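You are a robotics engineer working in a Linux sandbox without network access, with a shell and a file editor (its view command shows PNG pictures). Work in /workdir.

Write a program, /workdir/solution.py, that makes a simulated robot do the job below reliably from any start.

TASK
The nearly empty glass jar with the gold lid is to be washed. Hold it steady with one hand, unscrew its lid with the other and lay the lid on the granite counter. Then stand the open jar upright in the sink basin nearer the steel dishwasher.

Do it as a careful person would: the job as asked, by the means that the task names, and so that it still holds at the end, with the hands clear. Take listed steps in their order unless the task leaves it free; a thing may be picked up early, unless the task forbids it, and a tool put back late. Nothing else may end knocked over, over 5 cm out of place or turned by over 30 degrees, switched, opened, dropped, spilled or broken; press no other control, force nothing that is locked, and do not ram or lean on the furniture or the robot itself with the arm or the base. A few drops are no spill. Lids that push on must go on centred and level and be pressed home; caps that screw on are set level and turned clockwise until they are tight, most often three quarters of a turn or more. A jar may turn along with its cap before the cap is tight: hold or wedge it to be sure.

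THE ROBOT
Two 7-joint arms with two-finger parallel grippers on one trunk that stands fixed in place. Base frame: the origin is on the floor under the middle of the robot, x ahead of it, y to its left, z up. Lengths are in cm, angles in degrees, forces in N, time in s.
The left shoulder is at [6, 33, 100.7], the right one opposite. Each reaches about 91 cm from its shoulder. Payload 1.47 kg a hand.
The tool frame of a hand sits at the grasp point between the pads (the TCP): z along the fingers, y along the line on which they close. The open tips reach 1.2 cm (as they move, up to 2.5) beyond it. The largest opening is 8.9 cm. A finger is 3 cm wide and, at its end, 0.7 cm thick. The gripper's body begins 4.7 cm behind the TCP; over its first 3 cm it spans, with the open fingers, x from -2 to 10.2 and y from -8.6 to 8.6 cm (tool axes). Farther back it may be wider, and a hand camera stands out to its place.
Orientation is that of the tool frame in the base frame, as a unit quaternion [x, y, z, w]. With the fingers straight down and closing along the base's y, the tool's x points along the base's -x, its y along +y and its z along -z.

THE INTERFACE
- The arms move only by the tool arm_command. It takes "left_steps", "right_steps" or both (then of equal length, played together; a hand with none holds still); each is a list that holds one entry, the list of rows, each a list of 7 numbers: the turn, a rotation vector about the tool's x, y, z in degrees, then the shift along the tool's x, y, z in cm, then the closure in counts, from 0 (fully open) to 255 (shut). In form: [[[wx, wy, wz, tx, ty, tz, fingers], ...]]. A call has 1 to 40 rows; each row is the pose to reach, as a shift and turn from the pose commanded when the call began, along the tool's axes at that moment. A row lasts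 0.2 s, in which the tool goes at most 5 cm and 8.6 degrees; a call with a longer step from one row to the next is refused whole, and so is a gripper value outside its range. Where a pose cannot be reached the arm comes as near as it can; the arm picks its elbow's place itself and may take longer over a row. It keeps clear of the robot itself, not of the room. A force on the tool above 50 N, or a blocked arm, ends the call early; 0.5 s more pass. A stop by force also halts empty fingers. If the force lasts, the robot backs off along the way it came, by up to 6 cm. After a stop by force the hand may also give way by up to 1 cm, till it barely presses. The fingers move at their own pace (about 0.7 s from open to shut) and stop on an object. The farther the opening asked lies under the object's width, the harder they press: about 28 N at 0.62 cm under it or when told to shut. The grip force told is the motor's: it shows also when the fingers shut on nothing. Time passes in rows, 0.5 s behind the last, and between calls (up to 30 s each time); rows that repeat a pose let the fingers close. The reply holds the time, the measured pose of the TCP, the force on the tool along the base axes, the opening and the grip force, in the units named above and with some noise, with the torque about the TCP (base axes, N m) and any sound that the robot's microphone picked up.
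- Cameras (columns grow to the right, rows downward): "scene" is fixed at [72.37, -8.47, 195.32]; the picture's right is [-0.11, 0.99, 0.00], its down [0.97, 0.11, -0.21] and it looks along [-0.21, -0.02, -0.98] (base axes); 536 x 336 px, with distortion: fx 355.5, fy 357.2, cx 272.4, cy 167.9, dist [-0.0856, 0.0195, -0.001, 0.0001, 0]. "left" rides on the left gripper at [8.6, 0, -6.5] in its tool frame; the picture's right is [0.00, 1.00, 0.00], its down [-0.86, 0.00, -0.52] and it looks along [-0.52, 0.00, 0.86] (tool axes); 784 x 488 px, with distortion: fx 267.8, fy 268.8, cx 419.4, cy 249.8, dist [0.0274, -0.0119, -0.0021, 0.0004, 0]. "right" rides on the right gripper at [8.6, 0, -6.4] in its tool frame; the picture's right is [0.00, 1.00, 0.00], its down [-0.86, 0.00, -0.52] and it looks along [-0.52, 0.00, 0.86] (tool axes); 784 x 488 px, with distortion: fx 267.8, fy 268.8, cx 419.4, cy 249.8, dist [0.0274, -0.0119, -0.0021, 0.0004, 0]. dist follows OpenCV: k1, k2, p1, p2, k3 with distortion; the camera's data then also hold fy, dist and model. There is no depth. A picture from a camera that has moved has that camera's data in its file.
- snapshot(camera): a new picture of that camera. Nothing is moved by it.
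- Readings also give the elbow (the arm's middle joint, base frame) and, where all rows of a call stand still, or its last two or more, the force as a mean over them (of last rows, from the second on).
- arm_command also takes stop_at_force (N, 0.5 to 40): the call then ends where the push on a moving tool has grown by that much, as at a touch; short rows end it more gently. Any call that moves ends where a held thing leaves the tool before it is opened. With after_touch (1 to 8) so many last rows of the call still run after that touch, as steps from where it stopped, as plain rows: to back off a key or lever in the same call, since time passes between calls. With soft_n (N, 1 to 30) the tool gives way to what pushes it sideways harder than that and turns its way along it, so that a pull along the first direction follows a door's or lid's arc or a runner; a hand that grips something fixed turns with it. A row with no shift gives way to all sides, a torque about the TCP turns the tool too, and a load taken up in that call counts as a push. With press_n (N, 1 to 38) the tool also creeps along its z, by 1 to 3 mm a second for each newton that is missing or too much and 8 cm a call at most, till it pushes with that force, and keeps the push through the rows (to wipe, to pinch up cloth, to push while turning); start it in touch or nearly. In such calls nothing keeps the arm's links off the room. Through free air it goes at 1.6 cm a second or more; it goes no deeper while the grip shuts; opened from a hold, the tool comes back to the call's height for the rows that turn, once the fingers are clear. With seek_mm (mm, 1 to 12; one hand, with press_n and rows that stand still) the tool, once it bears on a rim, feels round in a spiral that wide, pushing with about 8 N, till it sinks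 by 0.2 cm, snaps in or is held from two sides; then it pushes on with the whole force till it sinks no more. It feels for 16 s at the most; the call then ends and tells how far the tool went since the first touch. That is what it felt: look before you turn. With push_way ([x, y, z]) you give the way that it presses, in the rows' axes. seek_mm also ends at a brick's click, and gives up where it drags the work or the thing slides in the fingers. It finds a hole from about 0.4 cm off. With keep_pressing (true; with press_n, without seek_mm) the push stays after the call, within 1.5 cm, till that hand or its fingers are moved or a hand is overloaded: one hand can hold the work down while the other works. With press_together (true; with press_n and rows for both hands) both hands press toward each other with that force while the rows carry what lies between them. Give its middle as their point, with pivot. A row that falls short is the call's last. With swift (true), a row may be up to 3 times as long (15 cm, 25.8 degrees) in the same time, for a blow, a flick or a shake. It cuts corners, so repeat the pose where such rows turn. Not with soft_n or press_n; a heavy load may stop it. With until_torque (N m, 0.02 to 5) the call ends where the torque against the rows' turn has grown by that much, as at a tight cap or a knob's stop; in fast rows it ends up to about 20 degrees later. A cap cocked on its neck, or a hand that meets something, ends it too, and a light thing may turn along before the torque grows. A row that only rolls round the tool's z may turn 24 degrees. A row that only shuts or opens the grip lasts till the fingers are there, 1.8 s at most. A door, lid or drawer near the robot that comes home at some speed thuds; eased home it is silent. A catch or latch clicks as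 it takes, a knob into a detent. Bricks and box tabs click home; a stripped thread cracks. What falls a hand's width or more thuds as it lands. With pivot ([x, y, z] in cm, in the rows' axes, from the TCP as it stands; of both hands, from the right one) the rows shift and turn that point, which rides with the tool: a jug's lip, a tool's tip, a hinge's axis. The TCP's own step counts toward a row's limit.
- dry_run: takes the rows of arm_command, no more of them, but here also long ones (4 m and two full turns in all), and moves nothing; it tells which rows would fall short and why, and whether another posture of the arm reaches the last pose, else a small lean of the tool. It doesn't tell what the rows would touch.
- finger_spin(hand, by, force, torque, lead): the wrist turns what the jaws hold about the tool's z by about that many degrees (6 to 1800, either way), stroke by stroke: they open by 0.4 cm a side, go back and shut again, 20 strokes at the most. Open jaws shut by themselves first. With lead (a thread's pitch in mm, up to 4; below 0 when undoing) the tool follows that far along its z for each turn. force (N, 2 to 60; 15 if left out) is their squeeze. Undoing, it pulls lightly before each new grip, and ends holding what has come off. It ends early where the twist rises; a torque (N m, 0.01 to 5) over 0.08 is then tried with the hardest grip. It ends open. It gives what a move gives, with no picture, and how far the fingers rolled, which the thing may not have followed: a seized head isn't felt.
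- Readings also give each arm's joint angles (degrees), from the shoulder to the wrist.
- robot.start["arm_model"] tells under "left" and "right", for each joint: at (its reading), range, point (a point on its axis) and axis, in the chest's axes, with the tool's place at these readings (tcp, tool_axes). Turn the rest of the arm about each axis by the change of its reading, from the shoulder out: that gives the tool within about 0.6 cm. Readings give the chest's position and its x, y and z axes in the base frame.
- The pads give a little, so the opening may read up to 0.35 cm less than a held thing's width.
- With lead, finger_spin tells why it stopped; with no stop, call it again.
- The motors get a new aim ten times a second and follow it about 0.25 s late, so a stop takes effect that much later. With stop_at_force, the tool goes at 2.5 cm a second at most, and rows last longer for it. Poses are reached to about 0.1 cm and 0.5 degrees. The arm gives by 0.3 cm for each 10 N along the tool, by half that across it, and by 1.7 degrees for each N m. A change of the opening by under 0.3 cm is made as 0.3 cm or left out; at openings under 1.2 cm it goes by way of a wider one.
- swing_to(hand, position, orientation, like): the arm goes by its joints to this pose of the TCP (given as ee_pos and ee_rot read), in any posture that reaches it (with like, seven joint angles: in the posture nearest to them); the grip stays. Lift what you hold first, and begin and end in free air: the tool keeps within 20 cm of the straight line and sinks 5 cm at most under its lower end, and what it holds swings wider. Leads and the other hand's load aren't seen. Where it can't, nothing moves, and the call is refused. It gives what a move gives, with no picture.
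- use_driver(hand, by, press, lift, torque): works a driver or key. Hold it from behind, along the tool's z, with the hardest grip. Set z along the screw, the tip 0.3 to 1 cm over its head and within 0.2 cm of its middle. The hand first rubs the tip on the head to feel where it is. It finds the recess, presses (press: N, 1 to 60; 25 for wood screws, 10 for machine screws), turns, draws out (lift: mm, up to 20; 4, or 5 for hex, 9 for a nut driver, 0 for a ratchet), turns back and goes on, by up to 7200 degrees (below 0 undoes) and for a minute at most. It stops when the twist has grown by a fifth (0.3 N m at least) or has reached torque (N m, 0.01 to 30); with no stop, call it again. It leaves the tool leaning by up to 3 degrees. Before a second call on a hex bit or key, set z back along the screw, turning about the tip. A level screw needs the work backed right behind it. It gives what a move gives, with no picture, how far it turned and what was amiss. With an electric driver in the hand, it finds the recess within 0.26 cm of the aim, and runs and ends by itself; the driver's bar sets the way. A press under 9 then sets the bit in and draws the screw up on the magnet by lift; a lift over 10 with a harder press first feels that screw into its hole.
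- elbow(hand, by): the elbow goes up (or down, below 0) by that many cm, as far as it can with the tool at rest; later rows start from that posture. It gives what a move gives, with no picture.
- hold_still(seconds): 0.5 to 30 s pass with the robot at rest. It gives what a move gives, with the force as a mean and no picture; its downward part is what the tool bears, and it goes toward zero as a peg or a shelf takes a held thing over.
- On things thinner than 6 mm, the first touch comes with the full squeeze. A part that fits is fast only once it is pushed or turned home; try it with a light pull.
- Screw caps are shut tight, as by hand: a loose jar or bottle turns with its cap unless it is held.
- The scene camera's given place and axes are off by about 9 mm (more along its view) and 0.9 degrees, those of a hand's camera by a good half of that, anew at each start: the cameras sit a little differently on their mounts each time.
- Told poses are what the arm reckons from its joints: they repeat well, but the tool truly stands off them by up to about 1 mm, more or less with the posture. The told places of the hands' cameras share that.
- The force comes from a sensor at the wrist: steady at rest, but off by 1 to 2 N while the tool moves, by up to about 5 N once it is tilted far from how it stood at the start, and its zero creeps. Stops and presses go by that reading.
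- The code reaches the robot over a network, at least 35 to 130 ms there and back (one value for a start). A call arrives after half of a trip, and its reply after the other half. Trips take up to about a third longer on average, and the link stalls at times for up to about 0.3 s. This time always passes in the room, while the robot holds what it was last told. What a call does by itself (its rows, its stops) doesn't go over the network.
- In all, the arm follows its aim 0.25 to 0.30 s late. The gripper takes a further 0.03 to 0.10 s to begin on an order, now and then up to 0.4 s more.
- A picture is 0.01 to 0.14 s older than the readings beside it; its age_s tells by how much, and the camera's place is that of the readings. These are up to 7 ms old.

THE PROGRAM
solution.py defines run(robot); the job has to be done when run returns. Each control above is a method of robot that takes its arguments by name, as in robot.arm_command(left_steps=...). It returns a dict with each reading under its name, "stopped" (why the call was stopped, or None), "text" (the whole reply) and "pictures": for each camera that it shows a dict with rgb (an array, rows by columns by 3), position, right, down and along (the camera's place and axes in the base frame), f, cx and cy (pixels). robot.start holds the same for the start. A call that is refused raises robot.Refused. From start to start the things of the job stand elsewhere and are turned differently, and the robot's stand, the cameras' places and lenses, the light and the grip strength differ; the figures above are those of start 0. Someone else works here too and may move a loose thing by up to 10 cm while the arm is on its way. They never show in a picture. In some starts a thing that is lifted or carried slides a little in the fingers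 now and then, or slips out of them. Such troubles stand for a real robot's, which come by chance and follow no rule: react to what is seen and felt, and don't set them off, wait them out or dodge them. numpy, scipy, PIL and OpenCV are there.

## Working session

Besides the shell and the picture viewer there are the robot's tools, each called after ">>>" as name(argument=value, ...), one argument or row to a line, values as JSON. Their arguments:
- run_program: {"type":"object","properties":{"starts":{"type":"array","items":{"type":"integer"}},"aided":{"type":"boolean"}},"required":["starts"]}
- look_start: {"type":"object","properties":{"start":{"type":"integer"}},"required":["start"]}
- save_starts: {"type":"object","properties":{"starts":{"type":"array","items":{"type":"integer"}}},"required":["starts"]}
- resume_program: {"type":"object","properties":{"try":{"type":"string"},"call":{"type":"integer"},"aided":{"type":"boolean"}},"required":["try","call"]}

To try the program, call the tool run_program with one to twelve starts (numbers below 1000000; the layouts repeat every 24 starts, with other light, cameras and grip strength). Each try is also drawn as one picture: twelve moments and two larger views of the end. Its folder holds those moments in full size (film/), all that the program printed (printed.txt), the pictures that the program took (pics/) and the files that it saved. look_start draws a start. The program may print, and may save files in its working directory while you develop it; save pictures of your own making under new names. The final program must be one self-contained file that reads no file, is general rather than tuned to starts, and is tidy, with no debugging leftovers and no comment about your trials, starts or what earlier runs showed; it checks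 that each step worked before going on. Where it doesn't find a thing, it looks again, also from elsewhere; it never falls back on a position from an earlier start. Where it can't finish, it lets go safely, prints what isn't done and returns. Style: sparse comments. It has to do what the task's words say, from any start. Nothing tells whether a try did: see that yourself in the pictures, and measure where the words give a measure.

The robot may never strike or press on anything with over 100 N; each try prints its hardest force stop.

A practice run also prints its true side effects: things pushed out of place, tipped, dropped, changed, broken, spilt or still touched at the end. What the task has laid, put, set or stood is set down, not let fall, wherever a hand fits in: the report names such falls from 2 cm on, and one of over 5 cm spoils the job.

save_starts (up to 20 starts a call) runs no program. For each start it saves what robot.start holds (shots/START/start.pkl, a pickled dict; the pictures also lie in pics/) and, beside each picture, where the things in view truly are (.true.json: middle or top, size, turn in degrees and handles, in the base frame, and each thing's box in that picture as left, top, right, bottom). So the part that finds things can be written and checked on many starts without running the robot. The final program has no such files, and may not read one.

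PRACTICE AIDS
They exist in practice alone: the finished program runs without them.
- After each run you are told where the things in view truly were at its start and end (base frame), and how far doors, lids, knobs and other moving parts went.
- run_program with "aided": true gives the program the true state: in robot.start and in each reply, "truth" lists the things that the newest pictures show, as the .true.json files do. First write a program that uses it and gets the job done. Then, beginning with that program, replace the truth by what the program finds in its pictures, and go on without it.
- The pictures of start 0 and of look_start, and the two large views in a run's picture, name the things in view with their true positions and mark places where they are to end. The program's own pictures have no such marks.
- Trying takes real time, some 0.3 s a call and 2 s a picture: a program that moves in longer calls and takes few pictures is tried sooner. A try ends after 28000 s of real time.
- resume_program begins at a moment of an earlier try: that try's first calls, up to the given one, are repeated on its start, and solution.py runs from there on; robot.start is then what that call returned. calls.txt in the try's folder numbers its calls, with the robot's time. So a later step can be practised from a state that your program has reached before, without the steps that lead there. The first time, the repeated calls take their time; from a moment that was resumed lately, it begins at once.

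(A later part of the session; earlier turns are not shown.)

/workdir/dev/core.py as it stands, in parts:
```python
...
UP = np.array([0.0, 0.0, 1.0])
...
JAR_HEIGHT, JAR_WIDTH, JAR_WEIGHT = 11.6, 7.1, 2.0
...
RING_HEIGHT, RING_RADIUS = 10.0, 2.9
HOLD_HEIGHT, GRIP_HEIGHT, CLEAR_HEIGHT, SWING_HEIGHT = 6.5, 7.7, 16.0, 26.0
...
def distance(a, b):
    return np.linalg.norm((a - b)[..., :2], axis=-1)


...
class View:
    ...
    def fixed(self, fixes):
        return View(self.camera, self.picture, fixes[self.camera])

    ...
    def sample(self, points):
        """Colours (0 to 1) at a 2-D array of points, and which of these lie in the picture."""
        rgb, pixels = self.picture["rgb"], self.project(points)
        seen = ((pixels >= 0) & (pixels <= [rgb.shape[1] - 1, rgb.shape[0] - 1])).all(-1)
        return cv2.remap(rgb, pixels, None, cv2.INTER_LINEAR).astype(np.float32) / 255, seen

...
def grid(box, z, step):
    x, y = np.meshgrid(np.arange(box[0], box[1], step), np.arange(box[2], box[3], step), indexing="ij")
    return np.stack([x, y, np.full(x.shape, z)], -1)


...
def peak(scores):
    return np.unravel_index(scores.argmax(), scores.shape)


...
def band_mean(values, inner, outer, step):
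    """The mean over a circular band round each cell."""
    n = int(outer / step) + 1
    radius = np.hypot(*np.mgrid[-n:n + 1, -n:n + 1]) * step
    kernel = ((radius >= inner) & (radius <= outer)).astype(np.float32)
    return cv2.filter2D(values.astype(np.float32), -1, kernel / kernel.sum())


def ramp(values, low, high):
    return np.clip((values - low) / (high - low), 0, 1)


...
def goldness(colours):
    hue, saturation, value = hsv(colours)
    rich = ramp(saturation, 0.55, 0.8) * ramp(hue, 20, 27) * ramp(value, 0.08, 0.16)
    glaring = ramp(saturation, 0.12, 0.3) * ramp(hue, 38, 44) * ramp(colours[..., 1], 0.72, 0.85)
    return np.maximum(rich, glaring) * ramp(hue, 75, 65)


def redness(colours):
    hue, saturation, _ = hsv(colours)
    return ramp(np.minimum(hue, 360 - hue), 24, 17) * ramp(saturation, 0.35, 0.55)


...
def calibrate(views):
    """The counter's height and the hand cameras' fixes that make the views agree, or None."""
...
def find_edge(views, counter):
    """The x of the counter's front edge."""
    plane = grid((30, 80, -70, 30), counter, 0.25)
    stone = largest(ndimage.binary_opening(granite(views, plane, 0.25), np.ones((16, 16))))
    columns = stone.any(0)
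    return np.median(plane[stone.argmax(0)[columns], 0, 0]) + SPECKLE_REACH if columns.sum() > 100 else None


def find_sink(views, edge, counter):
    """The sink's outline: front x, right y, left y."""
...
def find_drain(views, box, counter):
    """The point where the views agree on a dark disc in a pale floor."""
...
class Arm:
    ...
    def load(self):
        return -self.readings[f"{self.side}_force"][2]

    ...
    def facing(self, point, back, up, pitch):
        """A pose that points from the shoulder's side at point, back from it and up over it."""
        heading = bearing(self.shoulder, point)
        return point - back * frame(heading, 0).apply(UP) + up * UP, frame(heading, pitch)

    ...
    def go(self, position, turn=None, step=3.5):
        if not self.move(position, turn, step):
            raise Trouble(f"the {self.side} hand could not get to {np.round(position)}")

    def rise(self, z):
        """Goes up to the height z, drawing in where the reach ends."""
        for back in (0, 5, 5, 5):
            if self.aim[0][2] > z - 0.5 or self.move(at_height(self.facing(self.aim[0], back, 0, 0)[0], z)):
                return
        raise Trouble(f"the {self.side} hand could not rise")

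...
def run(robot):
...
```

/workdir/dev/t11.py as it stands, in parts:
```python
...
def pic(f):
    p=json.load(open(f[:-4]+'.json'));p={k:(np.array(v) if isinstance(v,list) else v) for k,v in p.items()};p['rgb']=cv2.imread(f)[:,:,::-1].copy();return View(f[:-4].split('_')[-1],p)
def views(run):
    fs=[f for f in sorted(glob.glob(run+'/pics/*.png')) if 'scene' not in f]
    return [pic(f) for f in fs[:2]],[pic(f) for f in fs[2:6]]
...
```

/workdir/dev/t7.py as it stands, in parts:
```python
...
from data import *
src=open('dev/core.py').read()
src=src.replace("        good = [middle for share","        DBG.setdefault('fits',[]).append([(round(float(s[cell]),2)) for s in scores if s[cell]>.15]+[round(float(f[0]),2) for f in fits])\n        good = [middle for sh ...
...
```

```bash
cd /workdir && sed -n 420,804p solution.py
```

```text
        if self.aim[0][2] < position[2] - 3:
            back = max(distance(self.aim[0], self.shoulder) - 52, 0)
            self.go(at_height(self.facing(self.aim[0], back, 0, 0)[0], position[2]))
        heading = bearing(self.shoulder, position)
        pitch = np.degrees(np.arcsin(np.clip(-turn.apply(UP)[2], -1, 1)))
        roll = (frame(heading, pitch).inv() * turn).as_rotvec(degrees=True)[2]
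        like = np.array([self.sign * heading, 25, 0, 100, 0, pitch - 15, self.sign * roll])
        try:
            self.settle((position, turn), self.robot.swing_to(hand=self.side, position=position.tolist(),
                                                              orientation=turn.as_quat().tolist(), like=like.tolist()))
        except self.robot.Refused:
            self.go(position, turn)
        if np.linalg.norm(self.position - position) > 2:
            raise Trouble(f"the {self.side} hand could not swing to {np.round(position)}")

    def line_up(self, point, pitch):
        self.travel(*self.facing(point, distance(point, self.shoulder) - 52, SWING_HEIGHT, pitch))

    def fingers(self, closure):
        self.closure = closure
        self.play([np.zeros(6)], self.aim)

    def grasp(self, width, weight=None):
        """Shuts on a thing of that width, or opens again; given its weight, carrying checks that it is borne."""
        self.least_load = -np.inf if weight is None else self.load + weight / 2
        self.fingers(SHUT)
        if not self.holds(width):
            self.release()
        return self.loaded

    def release(self, closure=OPEN):
        for _ in range(3):
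            self.fingers(closure)
            if self.opening > 7.35:
                return
        raise Trouble(f"the {self.side} fingers do not open")

    def carry(self, position, turn=None):
        """Moves gently in short legs and halts as soon as the load bumps, slips or is no longer borne."""
        (origin, start), width = self.aim, self.opening
        twist = np.zeros(3) if turn is None else (start.inv() * turn).as_rotvec()
        legs = int(np.linalg.norm(position - origin) / 5) + 1
        for share in np.arange(1, legs + 1) / legs:
            arrived = self.move(origin + (position - origin) * share, start * Rotation.from_rotvec(twist * share),
                                step=0.5, stop_at_force=6)
            if not (arrived and self.holds(width) and self.load > self.least_load):
                return False
        return True

    def set_down(self, lowest):
        """Lowers the load until two gentle stops agree, then opens; tells whether it was set down."""
        last = np.inf
        while self.loaded and last - self.position[2] > 0.3:
            last = self.position[2]
            if self.move(at_height(self.aim[0], lowest), step=0.25, stop_at_force=4):
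                break
        borne = self.loaded and self.position[2] > lowest + 0.2
        self.release()
        return borne


# ---------------------------------------------------------------- the job

class Job:
    def __init__(self, robot):
        readings = dict(robot.start)
        self.left, self.right = Arm(robot, "left", readings), Arm(robot, "right", readings)
        self.front_views = [View(side, robot.start["pictures"][side]) for side in LOOKOUTS]
        self.views = []
        self.counter = USUAL_COUNTER_HEIGHT
        self.edge = self.sink = self.worktop = self.basin = self.work = self.goal = self.jar = None
        self.capped, self.lid_laid = True, False

    def look_around(self, arm, shift):
        arm.rise(self.counter + CLEAR_HEIGHT)
        views = []
        for position, heading, pitch in LOOKOUTS[arm.side]:
            arm.travel(position + shift, frame(heading, pitch))
            views.append(arm.look())
        return views

    @property
    def parked(self):
        return np.linalg.norm(self.left.aim[0] - LOOKOUTS["left"][-1][0]) < 0.5

    def park(self):
        """Takes the left hand out of the right one's way, unless it holds the jar."""
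        if not (self.parked or self.left.loaded):
            position, heading, pitch = LOOKOUTS["left"][-1]
            self.left.rise(self.counter + CLEAR_HEIGHT)
            self.left.travel(np.array(position, float), frame(heading, pitch))

    def watch(self):
        """Puts the right camera where it sees the work spot and the counter beside it."""
        position, turn = self.work + [-2, -16, 21], frame(25, 60)
        if np.linalg.norm(self.right.aim[0] - position) > 0.5:
            self.right.rise(self.counter + CLEAR_HEIGHT)
            self.right.travel(at_height(position, self.counter + SWING_HEIGHT), turn)
            self.right.go(position, turn)

    def survey(self):
        for shift in LOOKOUT_SHIFTS:
            if self.views:
                self.left.travel(FRONTS_LOOKOUT + shift * [0, 1, 1], frame(180, 90))
                self.front_views = [self.left.look()]
            self.views = self.look_around(self.right, shift) + self.look_around(self.left, shift)
            if self.map_kitchen():
                self.jar = self.jar_in(self.views, self.worktop)
                return
        raise Trouble("the counter, the sink and the dishwasher were not all found")

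    def map_kitchen(self):
        found = calibrate([view.fixed(NO_FIXES) for view in self.front_views + self.views])
        if found is None:
            return False
        self.counter, fixes = found
        self.left.fix, self.right.fix = fixes["left"], fixes["right"]
        self.views = [view.fixed(fixes) for view in self.views]
        self.edge = find_edge(self.views, self.counter)
        if self.edge is None:
            return False
        self.sink = find_sink(self.views, self.edge, self.counter)
        dishwasher = find_dishwasher(self.front_views, self.edge, self.counter)
        if self.sink is None or dishwasher is None:
            return False
        front, right, left = self.sink
        divider = (right + left) / 2
        self.basin = (front + 5, front + 48) + ((right, divider) if dishwasher < divider else (divider, left))
        drain = find_drain(self.views, self.basin, self.counter)
        if drain is None:
            return False
        # The drain would swallow the jar's foot, and things hang over the divider.
        self.goal = drain + [-6, 8 * np.sign(drain[1] - divider), 0]
        self.worktop = (self.edge - 3, self.edge + 52, right - 75, right + 4)
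        corner = np.array([self.edge + 7.5, right - 9, self.counter])
        too_far = np.clip(distance(corner, self.left.shoulder) - STEEP_REACH + 2, 0, 4)
        self.work = self.left.facing(corner, too_far, 0, 0)[0]
        return True

    def jar_in(self, views, box):
        """The foot of the upright jar, known by its lid or, once open, by its neck."""
        if not self.capped:
            return find_open_jar(views, [(box, self.counter), (self.basin, self.goal[2])])
        lid = find_lid(views, box, self.counter + JAR_HEIGHT)
        return None if lid is None else at_height(lid, self.counter)

    def search(self):
        self.park()
        views = []
        for shift in LOOKOUT_SHIFTS:
            views += self.look_around(self.right, shift)
            self.jar = self.jar_in(views[-2:], self.worktop)
            if self.jar is not None:
                return
        fallen = find_fallen_jar(views, self.worktop, self.counter, self.capped)
        if fallen is None:
            raise Trouble("the jar is not to be seen")
        self.stand_up(*fallen)

    def stand_up(self, grip, heading):
        """Picks the fallen jar up from above and turns it upright over the work spot."""
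        arm = self.right
        above = arm.facing(at_height(grip, self.counter), distance(grip, arm.shoulder) - 50, SWING_HEIGHT, 0)[0]
        arm.travel(above, frame(heading, 93))
        arm.go(grip + UP * 7)
        arm.move(grip + UP * 0.3, step=0.5, stop_at_force=6)
        if arm.grasp(JAR_WIDTH) and arm.carry(arm.aim[0] + UP * 3):
            if arm.move(*arm.facing(self.work, 0, 9, 93), step=2) and arm.holds(JAR_WIDTH):
                arm.move(*arm.facing(self.work, 0, 9, 3))
        arm.set_down(self.counter + 2)
        arm.go(arm.facing(arm.aim[0], 2, 8, 0)[0], step=2)
        self.jar = self.work

    def jar_stays(self):
        """Looks at the jar again and tells whether it still stands where it was."""
        before, self.jar = self.jar, self.jar_in([self.right.look()], around(self.jar, 15))
        return self.jar is not None and distance(self.jar, before) < 1

    def hold_jar(self):
        for _ in range(20):
            if self.jar is None:
                self.search()
            if distance(self.jar, self.work) > 1.5:
                self.fetch()
            elif self.steady():
                return
        raise Trouble("the jar could not be got hold of")

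    def fetch(self):
        """Brings the jar to the work spot with the right hand."""
        arm = self.right
        self.park()
        arm.rise(self.counter + CLEAR_HEIGHT)
        arm.line_up(self.jar, 28)
        for back, up in ((10, CLEAR_HEIGHT), (7, 11.5)):
            arm.go(*arm.facing(self.jar, back, up, 28))
            if not self.jar_stays():
                arm.rise(self.counter + CLEAR_HEIGHT)
                return
        arm.go(*arm.facing(self.jar, 0.5, GRIP_HEIGHT, 28), step=1.5)
        if arm.grasp(JAR_WIDTH, JAR_WEIGHT):
            if arm.carry(arm.aim[0] + UP * 1.5):
                arm.carry(*arm.facing(self.work, 0.5, GRIP_HEIGHT + 1.5, 28))
            arm.set_down(self.counter + GRIP_HEIGHT - 1)
            self.jar = at_height(arm.facing(arm.position, -0.5, 0, 0)[0], self.counter)
        arm.go(arm.facing(arm.aim[0], 7, 1, 0)[0], step=2)
        arm.rise(self.counter + CLEAR_HEIGHT)

    def steady(self):
        """Takes the jar from the side with the left hand while the right camera watches."""
        arm, way_back = self.left, []
        self.watch()
        arm.line_up(self.jar, 25)
        for back, up, pitch, step in ((11, CLEAR_HEIGHT, 25, 3.5), (8, HOLD_HEIGHT, 3, 3), (0.5, HOLD_HEIGHT, 3, 1.5)):
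            if not self.jar_stays():
                break
            way_back.append(arm.aim)
            arm.go(*arm.facing(self.jar, back, up, pitch), step=step)
        else:
            if arm.grasp(JAR_WIDTH):
                return True
        for pose in reversed(way_back):
            arm.go(*pose, step=2.5)
        self.park()
        return False

    def take_lid_off(self):
        laid = False
        for _ in range(8):
            if self.capped and not self.left.loaded:
                self.hold_jar()
            self.watch()
            view = self.right.look()
            lid = find_lid([view], around(self.work, 9), self.counter + JAR_HEIGHT)
            self.capped = lid is not None
            if not self.capped:
                lid = self.loose_lid(view)
                if laid or distance(lid, self.work) < 11 or lid[1] > self.work[1] - 5:
                    self.lid_laid = True
                    return
                laid = self.pick_up(lid) and self.lay_lid(view)
            elif self.left.loaded:
                self.jar = at_height(lid, self.counter)
                self.capped = not self.unscrew()
                laid = not self.capped and self.lay_lid(view)
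        raise Trouble("the lid did not come off and stay on the counter")

    def unscrew(self):
        """Turns the lid anticlockwise stroke by stroke until it lifts off."""
        arm = self.right
        heading = bearing(self.left.shoulder, self.jar)
        start, end = frame(heading - 40, 90), frame(heading + 40, 90)
        seat = self.jar + UP * (JAR_HEIGHT + 0.55)
        arm.go(seat + UP * 10, start)
        arm.go(seat + UP * 3.5)
        if not arm.move(seat, step=0.5, stop_at_force=8):
            return False
        for stroke in range(1, 9):
            if not self.left.holds(JAR_WIDTH):
                raise Trouble("the left hand has lost the jar")
            if not arm.grasp(2 * LID_RADIUS):
                return False
            if stroke <= 4:
                seat = seat + UP * 0.07
            arm.go(seat, end)
            if stroke >= 4:
                if arm.move(seat + UP * 3, step=0.25, stop_at_force=5) and arm.holds(2 * LID_RADIUS):
                    return True
                if not arm.holds(2 * LID_RADIUS):
                    arm.release()
                    return False
                arm.move(seat, step=0.25, stop_at_force=8)
            arm.release(AJAR)
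            arm.go(seat, start)
        arm.release()
        return False

    def loose_lid(self, view):
        """Finds the lid lying on the counter."""
        top = self.counter + LID_HEIGHT
        lid = find_lid([view], self.worktop, top)
        for shift in LOOKOUT_SHIFTS:
            if lid is None:
                lid = find_lid(self.look_around(self.right, shift), self.worktop, top)
        if lid is None:
            raise Trouble("the lid is neither on the jar nor to be seen on the counter")
        return lid

    def pick_up(self, lid):
        arm = self.right
        arm.go(lid + UP * CLEAR_HEIGHT, frame(np.clip(bearing(self.jar, lid), -85, -5), 90))
        arm.go(lid + UP * 4)
        arm.move(lid + UP * 0.8, step=0.25, stop_at_force=5)
        return arm.grasp(2 * LID_RADIUS) and arm.carry(arm.aim[0] + UP * 2)

    def lay_lid(self, view):
        """Lays the held lid on bare granite, clear of the jar and of the edge."""
        arm = self.right
        plane = grid((self.edge, self.edge + 26, self.jar[1] - 32, self.jar[1]), self.counter, 0.25)
        room = ndimage.distance_transform_edt(np.pad(granite(self.views + [view], plane, 0.25), 1))[1:-1, 1:-1] * 0.25
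        fit = np.minimum(room, 6) * 5 - distance(plane, self.jar + [6, -14, 0])
        spot = plane[peak(np.where(plane[..., 1] < self.jar[1] - 13.5, fit, -np.inf))]
        if arm.carry(at_height(spot, arm.aim[0][2])):
            arm.carry(spot + UP * (LID_HEIGHT + 2.5))
        return arm.set_down(self.counter + 0.5)

    def stand_in_sink(self):
        arm = self.left
        if arm.loaded:
            arm.release()
            arm.go(*arm.facing(self.jar, 1.5, 9, 10), step=1)
            arm.go(*arm.facing(self.jar, 1, 11, 62), step=1)
        for _ in range(20):
            near = self.jar is not None and self.look_down()
            if not near:
                self.search()
            if self.jar[2] < self.counter - 1:
                return
            if distance(self.jar, arm.shoulder) > STEEP_REACH:
                self.fetch()
            elif near and self.take_from_above():
                self.carry_to_sink()
        raise Trouble("the jar could not be carried to the sink")

    def look_down(self):
        """Looks for the open jar from over its last place with the left hand; tells whether it was seen."""
        arm, place = self.left, at_height(self.jar, self.counter)
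        if self.parked:
            self.watch()
            arm.line_up(place, 62)
        beyond = max(distance(place, arm.shoulder) - STEEP_REACH + 1, 0)
        for back, up, pitch in ((2, 14, 62), (8, 20, 50), (14, 24, 40)):
            arm.go(*arm.facing(place, back + beyond, up, pitch), step=2.5)
            self.jar = self.jar_in([arm.look()], around(place, 14))
            if self.jar is not None:
                return True
        return False

    def take_from_above(self):
        arm = self.left
        arm.go(*arm.facing(self.jar, 0.8, 13.5, 62))
        arm.move(*arm.facing(self.jar, 0.3, GRIP_HEIGHT, 62), step=0.5, stop_at_force=6)
        return arm.position[2] < self.counter + GRIP_HEIGHT + 1 and arm.grasp(JAR_WIDTH, JAR_WEIGHT)

    def carry_to_sink(self):
        """Carries the jar over the rim and sets it down; if it slips short of the basin, sets it back."""
        arm, above = self.left, at_height(self.goal, self.counter)
        lifted, over = (arm.aim[0] + UP * 2.5, arm.aim[1]), arm.facing(above, 0.3, GRIP_HEIGHT + 2.5, 62)
        if arm.carry(*lifted) and arm.carry(*over):
            arm.carry(*arm.facing(self.goal, 0.3, GRIP_HEIGHT + 4, 62))
        elif arm.loaded and arm.position[1] > self.sink[1] - JAR_WIDTH:
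            past_rim = arm.position[1] > self.sink[1] + RIM_WIDTH + JAR_WIDTH / 2
            arm.move(*(over if past_rim else lifted), step=0.5, stop_at_force=10)
        arm.set_down(self.goal[2] + GRIP_HEIGHT - 3)
        self.jar = arm.position

    def let_go(self):
        """Sets down whatever is held and takes both hands clear."""
        for arm, withdraw in ((self.right, self.watch), (self.left, self.park)):
            try:
                arm.set_down(self.counter - 12)
                if self.work is not None:
                    withdraw()
            except (Trouble, arm.robot.Refused) as trouble:
                print(f"The {arm.side} hand is not clear: {trouble}.")


def run(robot):
    job = Job(robot)
    for _ in range(3):
        try:
            if job.work is None:
                job.survey()
            if not job.lid_laid:
                job.take_lid_off()
            job.stand_in_sink()
        except (Trouble, robot.Refused) as trouble:
            print(f"Letting go: {trouble}.")
            job.let_go()
        else:
            print("Done: the lid lies on the counter and the open jar stands in the basin.")
            return
    if not job.lid_laid:
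        print("Not done: unscrewing the lid and laying it on the counter.")
    print("Not done: standing the open jar in the basin nearer the dishwasher.")
```

```bash
cd /workdir && for s in 1012 1018 1021; do echo == $s; ls runs/024_start$s; cat runs/024_start$s/printed.txt; done; sed -n 8,36p runs/024_start1012/calls.txt | cut -c1-200; echo; sed -n '92,120p' runs/024_start1012/calls.txt | cut -c1-200
```

```text
== 1012
calls.txt
film
film.png
pics
printed.txt
solution.py
Done: the lid lies on the counter and the open jar stands in the basin.
== 1018
calls.txt
film
film.png
pics
printed.txt
solution.py
Done: the lid lies on the counter and the open jar stands in the basin.
== 1021
calls.txt
film
film.png
pics
printed.txt
solution.py
Done: the lid lies on the counter and the open jar stands in the basin.
8 10.2 s snapshot
9 13.5 s swing_to
10 14.9 s arm_command
11 15.1 s snapshot
12 16.4 s arm_command
13 16.5 s snapshot
14 18.6 s arm_command
15 20.4 s arm_command
16 22.6 s arm_command
17 23.9 s arm_command
18 25.8 s arm_command
19 27.6 s arm_command
20 28.8 s arm_command
21 30.3 s arm_command
22 31.2 s swing_to
23 32.6 s arm_command
24 32.8 s snapshot
25 34.1 s arm_command
26 34.2 s snapshot
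27 36.3 s arm_command
28 38.1 s arm_command
29 39.5 s arm_command
30 41.8 s arm_command
31 44.0 s arm_command
32 46.3 s arm_command
33 48.7 s arm_command
34 50.0 s arm_command
35 51.0 s arm_command
36 52.7 s arm_command

92 153.0 s arm_command
93 155.7 s arm_command
94 158.3 s arm_command
95 160.9 s arm_command
96 163.6 s arm_command
97 166.3 s arm_command
98 168.7 s arm_command
99 170.9 s arm_command
100 173.2 s arm_command
101 175.4 s arm_command
102 179.9 s arm_command
103 181.2 s arm_command
104 182.3 s arm_command
105 185.2 s arm_command
106 185.3 s snapshot
107 187.1 s arm_command
108 187.2 s snapshot
109 188.8 s arm_command
110 188.9 s snapshot
111 190.5 s arm_command
112 191.8 s swing_to
113 193.1 s arm_command
114 194.7 s swing_to
115 194.8 s snapshot
116 197.6 s swing_to
117 197.7 s snapshot
```

```bash
cd /workdir && ls runs/024_start1012/pics | grep png; ls runs/024_start1021/pics | grep png; cat dev/ev.sh; sed -n '70,112p' runs/024_start1021/calls.txt | tr '\n' ';'
```

```text
000_left.png
000_right.png
000_scene.png
002_right.png
004_right.png
007_left.png
010_left.png
013_right.png
016_right.png
029_right.png
032_right.png
052_right.png
054_right.png
057_right.png
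060_right.png
103_right.png
109_left.png
133_left.png
135_left.png
137_left.png
142_right.png
145_right.png
000_left.png
000_right.png
000_scene.png
002_right.png
005_right.png
007_left.png
010_left.png
014_right.png
016_right.png
037_right.png
039_right.png
041_right.png
045_right.png
089_right.png
095_left.png
104_left.png
116_left.png
141_left.png
#!/bin/bash
# compact list of the steps of a try
for d in "$@"; do echo "== $d"; awk '{print $2}' $d/trace.txt | sed 's/<take_lid_off//; s/<hold_jar//; s/<stand_in_sink//; s/.*<//' | uniq -c | awk '{printf "%s:%s ", $2, $1}'; echo; cat $d/printed.txt | grep -v "^Done"; done
70 126.1 s arm_command;71 127.6 s arm_command;72 129.9 s arm_command;73 131.1 s arm_command;74 131.3 s snapshot;75 132.5 s arm_command;76 135.6 s arm_command;77 136.9 s arm_command;78 138.6 s arm_command;79 139.8 s arm_command;80 140.8 s arm_command;81 142.1 s arm_command;82 142.3 s snapshot;83 143.5 s arm_command;84 146.6 s arm_command;85 148.4 s arm_command;86 150.2 s arm_command;87 152.3 s arm_command;88 154.3 s arm_command;89 155.6 s arm_command;90 156.9 s arm_command;91 158.2 s arm_command;92 158.3 s snapshot;93 159.5 s arm_command;94 162.6 s arm_command;95 164.5 s arm_command;96 166.3 s arm_command;97 168.8 s arm_command;98 171.3 s arm_command;99 173.8 s arm_command;100 176.3 s arm_command;101 178.8 s arm_command;102 181.3 s arm_command;103 183.8 s arm_command;104 186.3 s arm_command;105 188.8 s arm_command;106 191.3 s arm_command;107 193.8 s arm_command;108 197.8 s arm_command;109 199.2 s arm_command;110 200.3 s arm_command;111 203.1 s arm_command;112 203.3 s snapshot;
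```

View /workdir/runs/024_start1012/film.png

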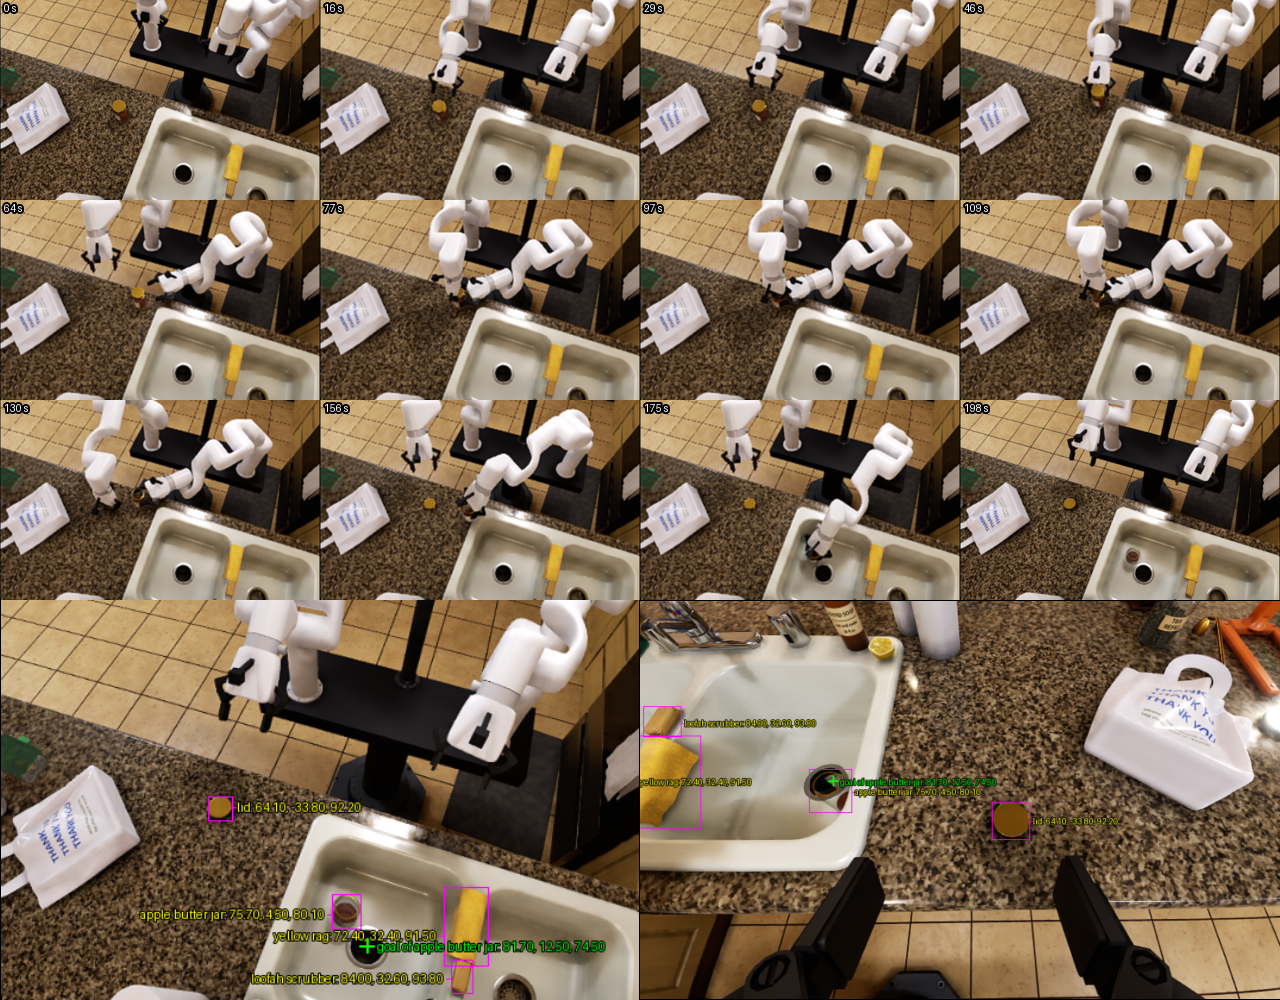

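```bash
cd /workdir && python3 -c "
from PIL import Image
d='runs/024_start1012/pics/'
ims=[Image.open(d+n+'.png').convert('RGB') for n in ['133_left','135_left','137_left','142_right']]
W,H=ims[0].size
m=Image.new('RGB',(2*W,2*H))
for i,im in enumerate(ims): m.paste(im,((i%2)*W,(i//2)*H))
m.save('/tmp/m1012.png')
"; ls dev; cat dev/t11.py
```

```text
aided.py
base.py
core.py
core_v1.py
core_v2.py
crops.py
data.py
e1.py
e2.py
e3.py
e4.py
e5.py
e6.py
ev.sh
fault1.py
fault2.py
kin.py
lay.py
lcrop.py
m.png
mont.py
o.png
ortho.py
pat.sh
reach.py
scenes0.png
scenes1.png
summ.py
t1.py
t10.py
t11.py
t12.py
t13.py
t2.py
t3.py
t4.py
t5.py
t6.py
t7.py
t8.py
t9.pkl
t9.py
tr.sh
vis.py
wrap.py
import sys,time,json,glob,os,cv2;sys.path.insert(0,'dev')
from core import *
from multiprocessing import Pool
np.set_printoptions(precision=1,suppress=True,linewidth=220)
def pic(f):
    p=json.load(open(f[:-4]+'.json'));p={k:(np.array(v) if isinstance(v,list) else v) for k,v in p.items()};p['rgb']=cv2.imread(f)[:,:,::-1].copy();return View(f[:-4].split('_')[-1],p)
def views(run):
    fs=[f for f in sorted(glob.glob(run+'/pics/*.png')) if 'scene' not in f]
    return [pic(f) for f in fs[:2]],[pic(f) for f in fs[2:6]]
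def one(run):
    F,V=views(run);c=calibrate(F+V)
    if c is None: return run,'no calib'
    z,fx=c;V=[v.fixed(fx) for v in V];e=find_edge(V,z);s=find_sink(V,e,z);dw=find_dishwasher(F,e,z)
    dr=None if s is None else find_drain(V,(s[0]+5,s[0]+48,s[1],(s[1]+s[2])/2),z)
    lid=None if s is None else find_lid(V,(e-3,e+52,s[1]-75,s[1]+4),z+11.6)
    return run[5:],'z %.2f'%z,'edge %.1f'%e,'sink',None if s is None else np.array(s),'dw',dw and round(dw),'drain',dr,'lid',lid
if __name__=='__main__':
    for r in Pool(2).map(one,sys.argv[1:]): print(*r)
```

View /tmp/m1012.png

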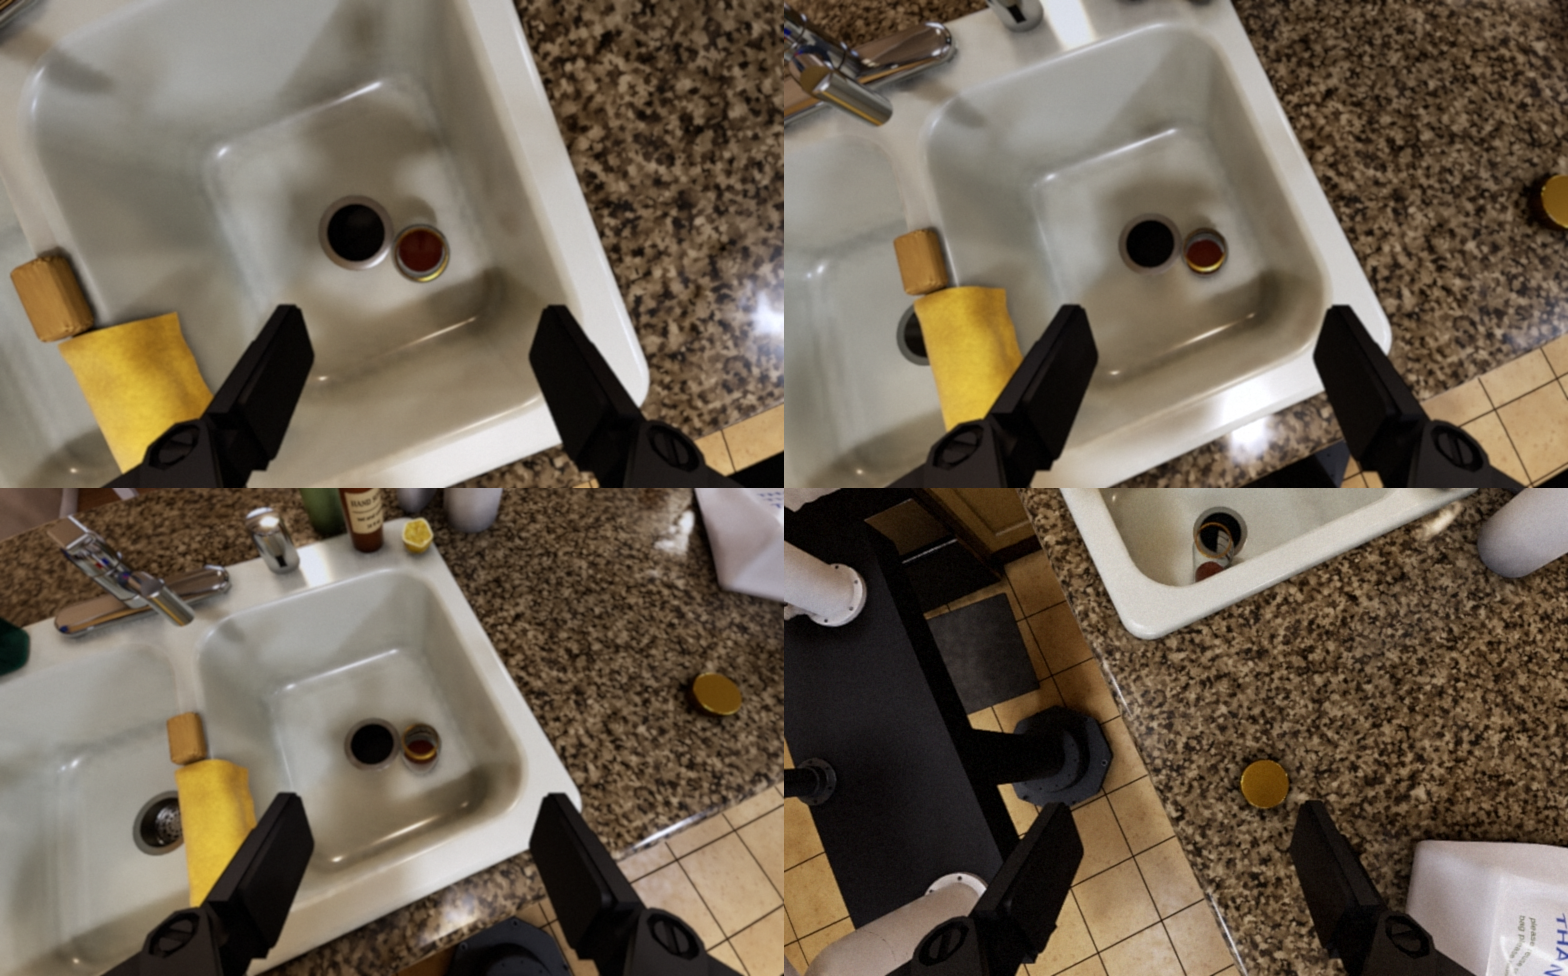

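```bash
cd /workdir && cat > dev/t14.py <<'EOF'
import sys,glob,pickle,os;sys.path.insert(0,'dev')
from t11 import *
def score(view,box,floor):
    step=0.1
    plane = grid(box, floor, step)
    gold = goldness(view.sample(plane + UP * RING_HEIGHT)[0])
    inside, ring, outside = (band_mean(gold, RING_RADIUS + off - 0.15, RING_RADIUS + off + 0.15, step) for off in (-0.7, 0, 0.7))
    residue = band_mean(redness(view.sample(plane + UP)[0]), 0, JAR_WIDTH / 2 - 0.25, step)
    scores = (ring - np.maximum(inside, outside)) * ramp(residue, 0.01, 0.065)
    c=peak(scores)
    s2=scores.copy(); s2[distance(plane,plane[c])<6]=0
    return scores.max(),plane[c],ring[c],inside[c],outside[c],residue[c],s2.max()
def geo(run):
    f='/tmp/geo_'+os.path.basename(run)+'.pkl'
    if os.path.exists(f): return pickle.load(open(f,'rb'))
    F,V=views(run);z,fx=calibrate(F+V)
    V=[v.fixed(fx) for v in V];e=find_edge(V,z);s=find_sink(V,e,z)
    basin=(s[0]+5,s[0]+48,s[1],(s[1]+s[2])/2)
    dr=find_drain(V,basin,z)
    r=(z,fx,e,s,basin,dr);pickle.dump(r,open(f,'wb'));return r
def one(run):
    z,fx,e,s,basin,dr=geo(run)
    out=[]
    fs=[f for f in sorted(glob.glob(run+'/pics/*.png')) if 'scene' not in f]
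    ls=[f for f in fs[6:] if 'left' in f]
    fs=[f for f in fs if f>=ls[0]]
    for f in fs:
        v=pic(f).fixed(fx)
        a=score(v,basin,dr[2]); b=score(v,(e-3,e+25,s[1]-25,s[1]+4),z)
        out.append('%s %s basin %.2f off %s ring %.2f in %.2f out %.2f res %.2f next %.2f | counter %.2f next %.2f'%(run[-4:],f[-13:-4].strip('/'),a[0],(a[1]-dr)[:2],*a[2:],b[0],b[6]))
    return '\n'.join(out)
if __name__=='__main__':
    for r in Pool(2).map(one,sys.argv[1:]): print(r)
EOF
time python3 dev/t14.py runs/023_* runs/024_*
```

```text
1000 095_left basin 0.01 off [-13.1 -13.6] ring 0.03 in 0.02 out 0.02 res 0.07 next 0.00 | counter 0.61 next 0.17
1000 111_left basin 0.00 off [-16.4  -8.2] ring 0.02 in 0.01 out 0.01 res 0.18 next 0.00 | counter 0.53 next 0.17
1000 135_left basin 0.43 off [-6.2 -7.9] ring 0.43 in 0.00 out 0.00 res 0.87 next 0.00 | counter 0.00 next 0.00
1001 012_left basin 0.00 off [-3.4 -1. ] ring 0.00 in -0.00 out -0.00 res 0.03 next 0.00 | counter 0.00 next -0.00
1001 014_right basin 0.04 off [ 15.9 -22.1] ring 0.99 in 0.95 out 0.95 res 0.20 next 0.00 | counter 0.08 next 0.03
1001 017_right basin 0.00 off [-20.5 -22.5] ring 0.02 in 0.00 out 0.01 res 0.02 next 0.00 | counter 0.11 next 0.01
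1001 019_left basin 0.00 off [ 1.6 -3.4] ring 0.01 in 0.00 out 0.00 res 0.03 next 0.00 | counter -0.00 next -0.00
1001 021_left basin 0.00 off [1.2 2. ] ring 0.00 in 0.00 out 0.00 res 0.07 next 0.00 | counter 0.00 next 0.00
1001 027_right basin 0.02 off [ -6.4 -17.7] ring 0.04 in 0.00 out 0.02 res 0.19 next 0.01 | counter 0.02 next 0.01
1001 029_right basin 0.03 off [ -1.6 -19.5] ring 0.06 in 0.03 out 0.03 res 0.07 next 0.02 | counter 0.00 next 0.00
1001 042_right basin 0.03 off [ -6.5 -17.6] ring 0.04 in 0.00 out 0.02 res 0.17 next 0.01 | counter 0.01 next 0.01
1001 045_right basin 0.03 off [ -1.7 -19.5] ring 0.06 in 0.03 out 0.03 res 0.08 next 0.01 | counter 0.00 next 0.00
1001 059_right basin 0.02 off [ -6.5 -17.7] ring 0.04 in 0.00 out 0.02 res 0.19 next 0.01 | counter 0.02 next 0.01
1001 061_right basin 0.03 off [ -1.7 -19.4] ring 0.07 in 0.03 out 0.03 res 0.08 next 0.01 | counter 0.00 next 0.00
1001 086_right basin 0.09 off [-18.1 -20.6] ring 0.31 in 0.21 out 0.15 res 0.06 next 0.00 | counter 0.06 next 0.04
1001 088_right basin 0.09 off [-18.1 -20.6] ring 0.35 in 0.25 out 0.16 res 0.06 next 0.00 | counter 0.10 next 0.07
1001 091_right basin 0.10 off [-18.1 -20.5] ring 0.32 in 0.20 out 0.14 res 0.06 next 0.00 | counter 0.09 next 0.05
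1001 094_right basin 0.17 off [-20.5 -23. ] ring 0.45 in 0.29 out 0.27 res 0.08 next 0.00 | counter 0.09 next 0.06
1001 135_right basin 0.14 off [-20.5 -23. ] ring 0.43 in 0.29 out 0.26 res 0.09 next 0.00 | counter 0.50 next 0.09
1001 140_left basin 0.00 off [-17.7  -7.8] ring 0.01 in 0.00 out 0.00 res 0.14 next 0.00 | counter 0.68 next 0.12
1001 163_left basin 0.36 off [-6.5 -8. ] ring 0.36 in 0.00 out 0.00 res 0.82 next 0.00 | counter 0.00 next 0.00
1002 095_left basin 0.01 off [-19.5 -10. ] ring 0.01 in 0.00 out 0.00 res 0.26 next 0.01 | counter 0.55 next 0.17
1002 119_left basin 0.62 off [-5.9 -8. ] ring 0.62 in 0.00 out 0.00 res 0.91 next 0.00 | counter 0.00 next 0.00
1003 099_left basin 0.00 off [-20.5 -11.8] ring 0.00 in -0.00 out 0.00 res 0.07 next 0.00 | counter 0.68 next 0.06
1003 123_left basin 0.30 off [-6.1 -7.9] ring 0.30 in 0.00 out 0.00 res 0.78 next 0.00 | counter 0.00 next -0.00
1004 098_left basin 0.00 off [-19.2  -9.7] ring 0.00 in 0.00 out 0.00 res 0.31 next 0.00 | counter 0.73 next 0.08
1004 123_left basin 0.55 off [-6.  -8.1] ring 0.57 in 0.00 out 0.02 res 0.88 next 0.01 | counter 0.00 next 0.00
1005 114_left basin 0.00 off [-19.4 -10.5] ring 0.00 in -0.00 out 0.00 res 0.11 next 0.00 | counter 0.63 next 0.13
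1005 138_left basin 0.32 off [-5.8 -7.8] ring 0.32 in 0.00 out 0.00 res 0.81 next 0.00 | counter 0.00 next 0.00
1006 097_left basin 0.01 off [-20.5 -10.1] ring 0.01 in 0.00 out 0.00 res 0.25 next 0.00 | counter 0.64 next 0.22
1006 121_left basin 0.32 off [-6.  -8.3] ring 0.33 in 0.01 out 0.00 res 0.22 next 0.01 | counter 0.00 next 0.00
1007 095_left basin 0.00 off [-17.4 -11.1] ring 0.00 in 0.00 out 0.00 res 0.10 next 0.00 | counter 0.64 next 0.09
1007 119_left basin 0.43 off [-6.1 -8.2] ring 0.43 in 0.00 out 0.00 res 0.87 next 0.00 | counter 0.00 next 0.00
1008 091_left basin 0.02 off [-14.4 -18.7] ring 0.22 in 0.11 out 0.15 res 0.02 next 0.00 | counter 0.61 next 0.19
1008 116_left basin 0.61 off [-6.1 -8.1] ring 0.61 in 0.00 out 0.00 res 0.89 next 0.00 | counter 0.00 next 0.00
1009 094_left basin 0.00 off [-17.5  -6.3] ring 0.01 in 0.00 out 0.00 res 0.03 next 0.00 | counter 0.68 next 0.14
1009 118_left basin 0.50 off [-6.1 -8.1] ring 0.50 in 0.00 out 0.00 res 0.86 next 0.01 | counter 0.00 next 0.00
1010 097_left basin 0.00 off [-16.1  -7.7] ring 0.02 in 0.02 out 0.02 res 0.05 next 0.00 | counter 0.72 next 0.12
1010 121_left basin 0.43 off [-6.1 -8.1] ring 0.43 in 0.00 out 0.00 res 0.86 next 0.00 | counter 0.00 next 0.00
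1011 099_left basin 0.05 off [-11.7 -23. ] ring 0.27 in 0.13 out 0.14 res 0.03 next 0.01 | counter 0.48 next 0.16
1011 123_left basin 0.50 off [-6. -8.] ring 0.50 in 0.00 out 0.00 res 0.90 next 0.00 | counter 0.01 next 0.00
1012 109_left basin 0.03 off [-15.4 -21.7] ring 0.14 in 0.05 out 0.05 res 0.03 next 0.00 | counter 0.69 next 0.15
1012 133_left basin 0.26 off [-6.1 -8. ] ring 0.26 in 0.00 out 0.00 res 0.86 next 0.00 | counter 0.00 next 0.00
1012 135_left basin 0.20 off [-5.6 -8.1] ring 0.28 in 0.02 out 0.08 res 0.61 next 0.00 | counter 0.00 next 0.00
1012 137_left basin 0.26 off [-6.1 -8.2] ring 0.34 in 0.08 out 0.03 res 0.38 next 0.00 | counter 0.03 next 0.01
1012 142_right basin 0.40 off [-5.9 -8.2] ring 0.40 in 0.00 out 0.00 res 0.32 next 0.00 | counter 0.02 next 0.00
1012 145_right basin 0.54 off [-6.  -8.2] ring 0.55 in 0.02 out 0.00 res 0.16 next 0.00 | counter 0.09 next 0.04
1013 095_left basin 0.02 off [-20. -13.] ring 0.09 in 0.07 out 0.05 res 0.05 next 0.00 | counter 0.63 next 0.05
1013 119_left basin 0.38 off [-6.2 -8.2] ring 0.38 in 0.00 out 0.00 res 0.82 next 0.01 | counter 0.00 next 0.00
1014 095_left basin 0.01 off [-20.5  -7.6] ring 0.01 in 0.00 out 0.00 res 0.15 next 0.00 | counter 0.61 next 0.12
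1014 119_left basin 0.38 off [-6.5 -7.9] ring 0.38 in 0.00 out 0.00 res 0.86 next 0.00 | counter 0.00 next 0.00
1015 093_left basin 0.09 off [-12. -23.] ring 0.20 in 0.11 out 0.10 res 0.07 next 0.06 | counter 0.67 next 0.12
1015 118_left basin 0.48 off [-6.1 -8.1] ring 0.48 in 0.00 out 0.00 res 0.90 next 0.00 | counter 0.01 next 0.01
1016 096_left basin 0.00 off [-15.8 -12. ] ring 0.00 in 0.00 out 0.00 res 0.12 next 0.00 | counter 0.67 next 0.10
1016 121_left basin 0.56 off [-6.1 -8. ] ring 0.57 in 0.00 out 0.00 res 0.91 next 0.00 | counter 0.01 next 0.00
1017 093_left basin 0.01 off [-16.   -8.5] ring 0.05 in 0.04 out 0.04 res 0.17 next 0.00 | counter 0.71 next 0.17
1017 117_left basin 0.42 off [-6.1 -8. ] ring 0.44 in 0.00 out 0.02 res 0.84 next 0.01 | counter 0.00 next 0.00
1018 111_left basin 0.08 off [-14. -23.] ring 0.40 in 0.26 out 0.27 res 0.04 next 0.01 | counter 0.57 next 0.09
1018 136_left basin 0.60 off [-5.9 -8.1] ring 0.60 in 0.00 out 0.00 res 0.89 next 0.02 | counter 0.02 next 0.00
1019 096_left basin 0.02 off [-20.5   1.8] ring 0.02 in -0.00 out 0.00 res 0.06 next 0.01 | counter 0.60 next 0.12
1019 121_left basin 0.76 off [-6.3 -8.1] ring 0.76 in 0.00 out 0.00 res 0.88 next 0.00 | counter 0.00 next 0.00
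1020 099_left basin 0.00 off [-16. -13.] ring 0.02 in 0.01 out 0.01 res 0.02 next 0.00 | counter 0.77 next 0.10
1020 124_left basin 0.37 off [-6.1 -7.9] ring 0.37 in 0.00 out 0.00 res 0.83 next 0.00 | counter 0.00 next 0.00
1021 095_left basin 0.01 off [-20.5  -8.6] ring 0.01 in 0.00 out 0.00 res 0.45 next 0.00 | counter 0.66 next 0.19
1021 104_left basin 0.01 off [-15.7  -6.8] ring 0.01 in 0.00 out 0.00 res 0.08 next 0.01 | counter 0.56 next 0.18
1021 116_left basin 0.00 off [-19.6  -7.1] ring 0.01 in 0.00 out 0.00 res 0.30 next 0.00 | counter 0.56 next 0.19
1021 141_left basin 0.56 off [-6.2 -8.2] ring 0.56 in 0.00 out 0.00 res 0.90 next 0.01 | counter 0.00 next 0.00
1022 096_left basin 0.07 off [-15.5 -22.5] ring 0.48 in 0.25 out 0.27 res 0.03 next 0.04 | counter 0.62 next 0.18
1022 120_left basin 0.56 off [-6. -8.] ring 0.56 in -0.00 out 0.00 res 0.87 next 0.00 | counter 0.00 next 0.00
1023 093_left basin 0.00 off [-20.   6.] ring 0.02 in 0.00 out 0.00 res 0.02 next 0.00 | counter 0.65 next 0.13
1023 118_left basin 0.53 off [-6.2 -8.1] ring 0.53 in 0.00 out 0.00 res 0.84 next 0.00 | counter 0.00 next 0.00
real	0m38.216s
user	1m12.695s
sys	0m0.877s
```

```bash
cd /workdir && cp dev/core.py dev/core_v3.py && python3 - <<'EOF'
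p='dev/core.py';s=open(p).read()
def rep(a,b):
    global s
    assert s.count(a)==1,a
    s=s.replace(a,b)
rep("""            if self.jar[2] < self.counter - 1:
                return
""","""            if self.jar[2] < self.counter - 1:
                arm.rise(self.counter + CLEAR_HEIGHT)
                return
""")
rep("""        for back, up, pitch in ((2, 14, 62), (8, 20, 50), (14, 24, 40)):
            arm.go(*arm.facing(place, back + beyond, up, pitch), step=2.5)
""","""        for point, back, up, pitch in ((self.jar, 2, 14, 62), (place, 8, 20, 50), (place, 14, 24, 40)):
            arm.go(*arm.facing(point, back + beyond, up, pitch), step=2.5)
""")
rep("""        self.jar = arm.position

""","""        self.jar = arm.position - UP * GRIP_HEIGHT

""")
open(p,'w').write(s)
EOF
cp dev/core.py solution.py && diff dev/core_v3.py solution.py; python3 -c "import ast;ast.parse(open('solution.py').read())"; awk 'length>120' solution.py; grep -n "self.jar = \|self.jar, self.jar\|, self.jar =" solution.py
```

```text
736a737
>                 arm.rise(self.counter + CLEAR_HEIGHT)
751,752c752,753
<         for back, up, pitch in ((2, 14, 62), (8, 20, 50), (14, 24, 40)):
<             arm.go(*arm.facing(place, back + beyond, up, pitch), step=2.5)
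---
>         for point, back, up, pitch in ((self.jar, 2, 14, 62), (place, 8, 20, 50), (place, 14, 24, 40)):
>             arm.go(*arm.facing(point, back + beyond, up, pitch), step=2.5)
774c775
<         self.jar = arm.position
---
>         self.jar = arm.position - UP * GRIP_HEIGHT
490:        self.edge = self.sink = self.worktop = self.basin = self.work = self.goal = self.jar = None
527:                self.jar = self.jar_in(self.views, self.worktop)
571:            self.jar = self.jar_in(views[-2:], self.worktop)
591:        self.jar = self.work
595:        before, self.jar = self.jar, self.jar_in([self.right.look()], around(self.jar, 15))
624:            self.jar = at_height(arm.facing(arm.position, -0.5, 0, 0)[0], self.counter)
662:                self.jar = at_height(lid, self.counter)
754:            self.jar = self.jar_in([arm.look()], around(place, 14))
775:        self.jar = arm.position - UP * GRIP_HEIGHT
```

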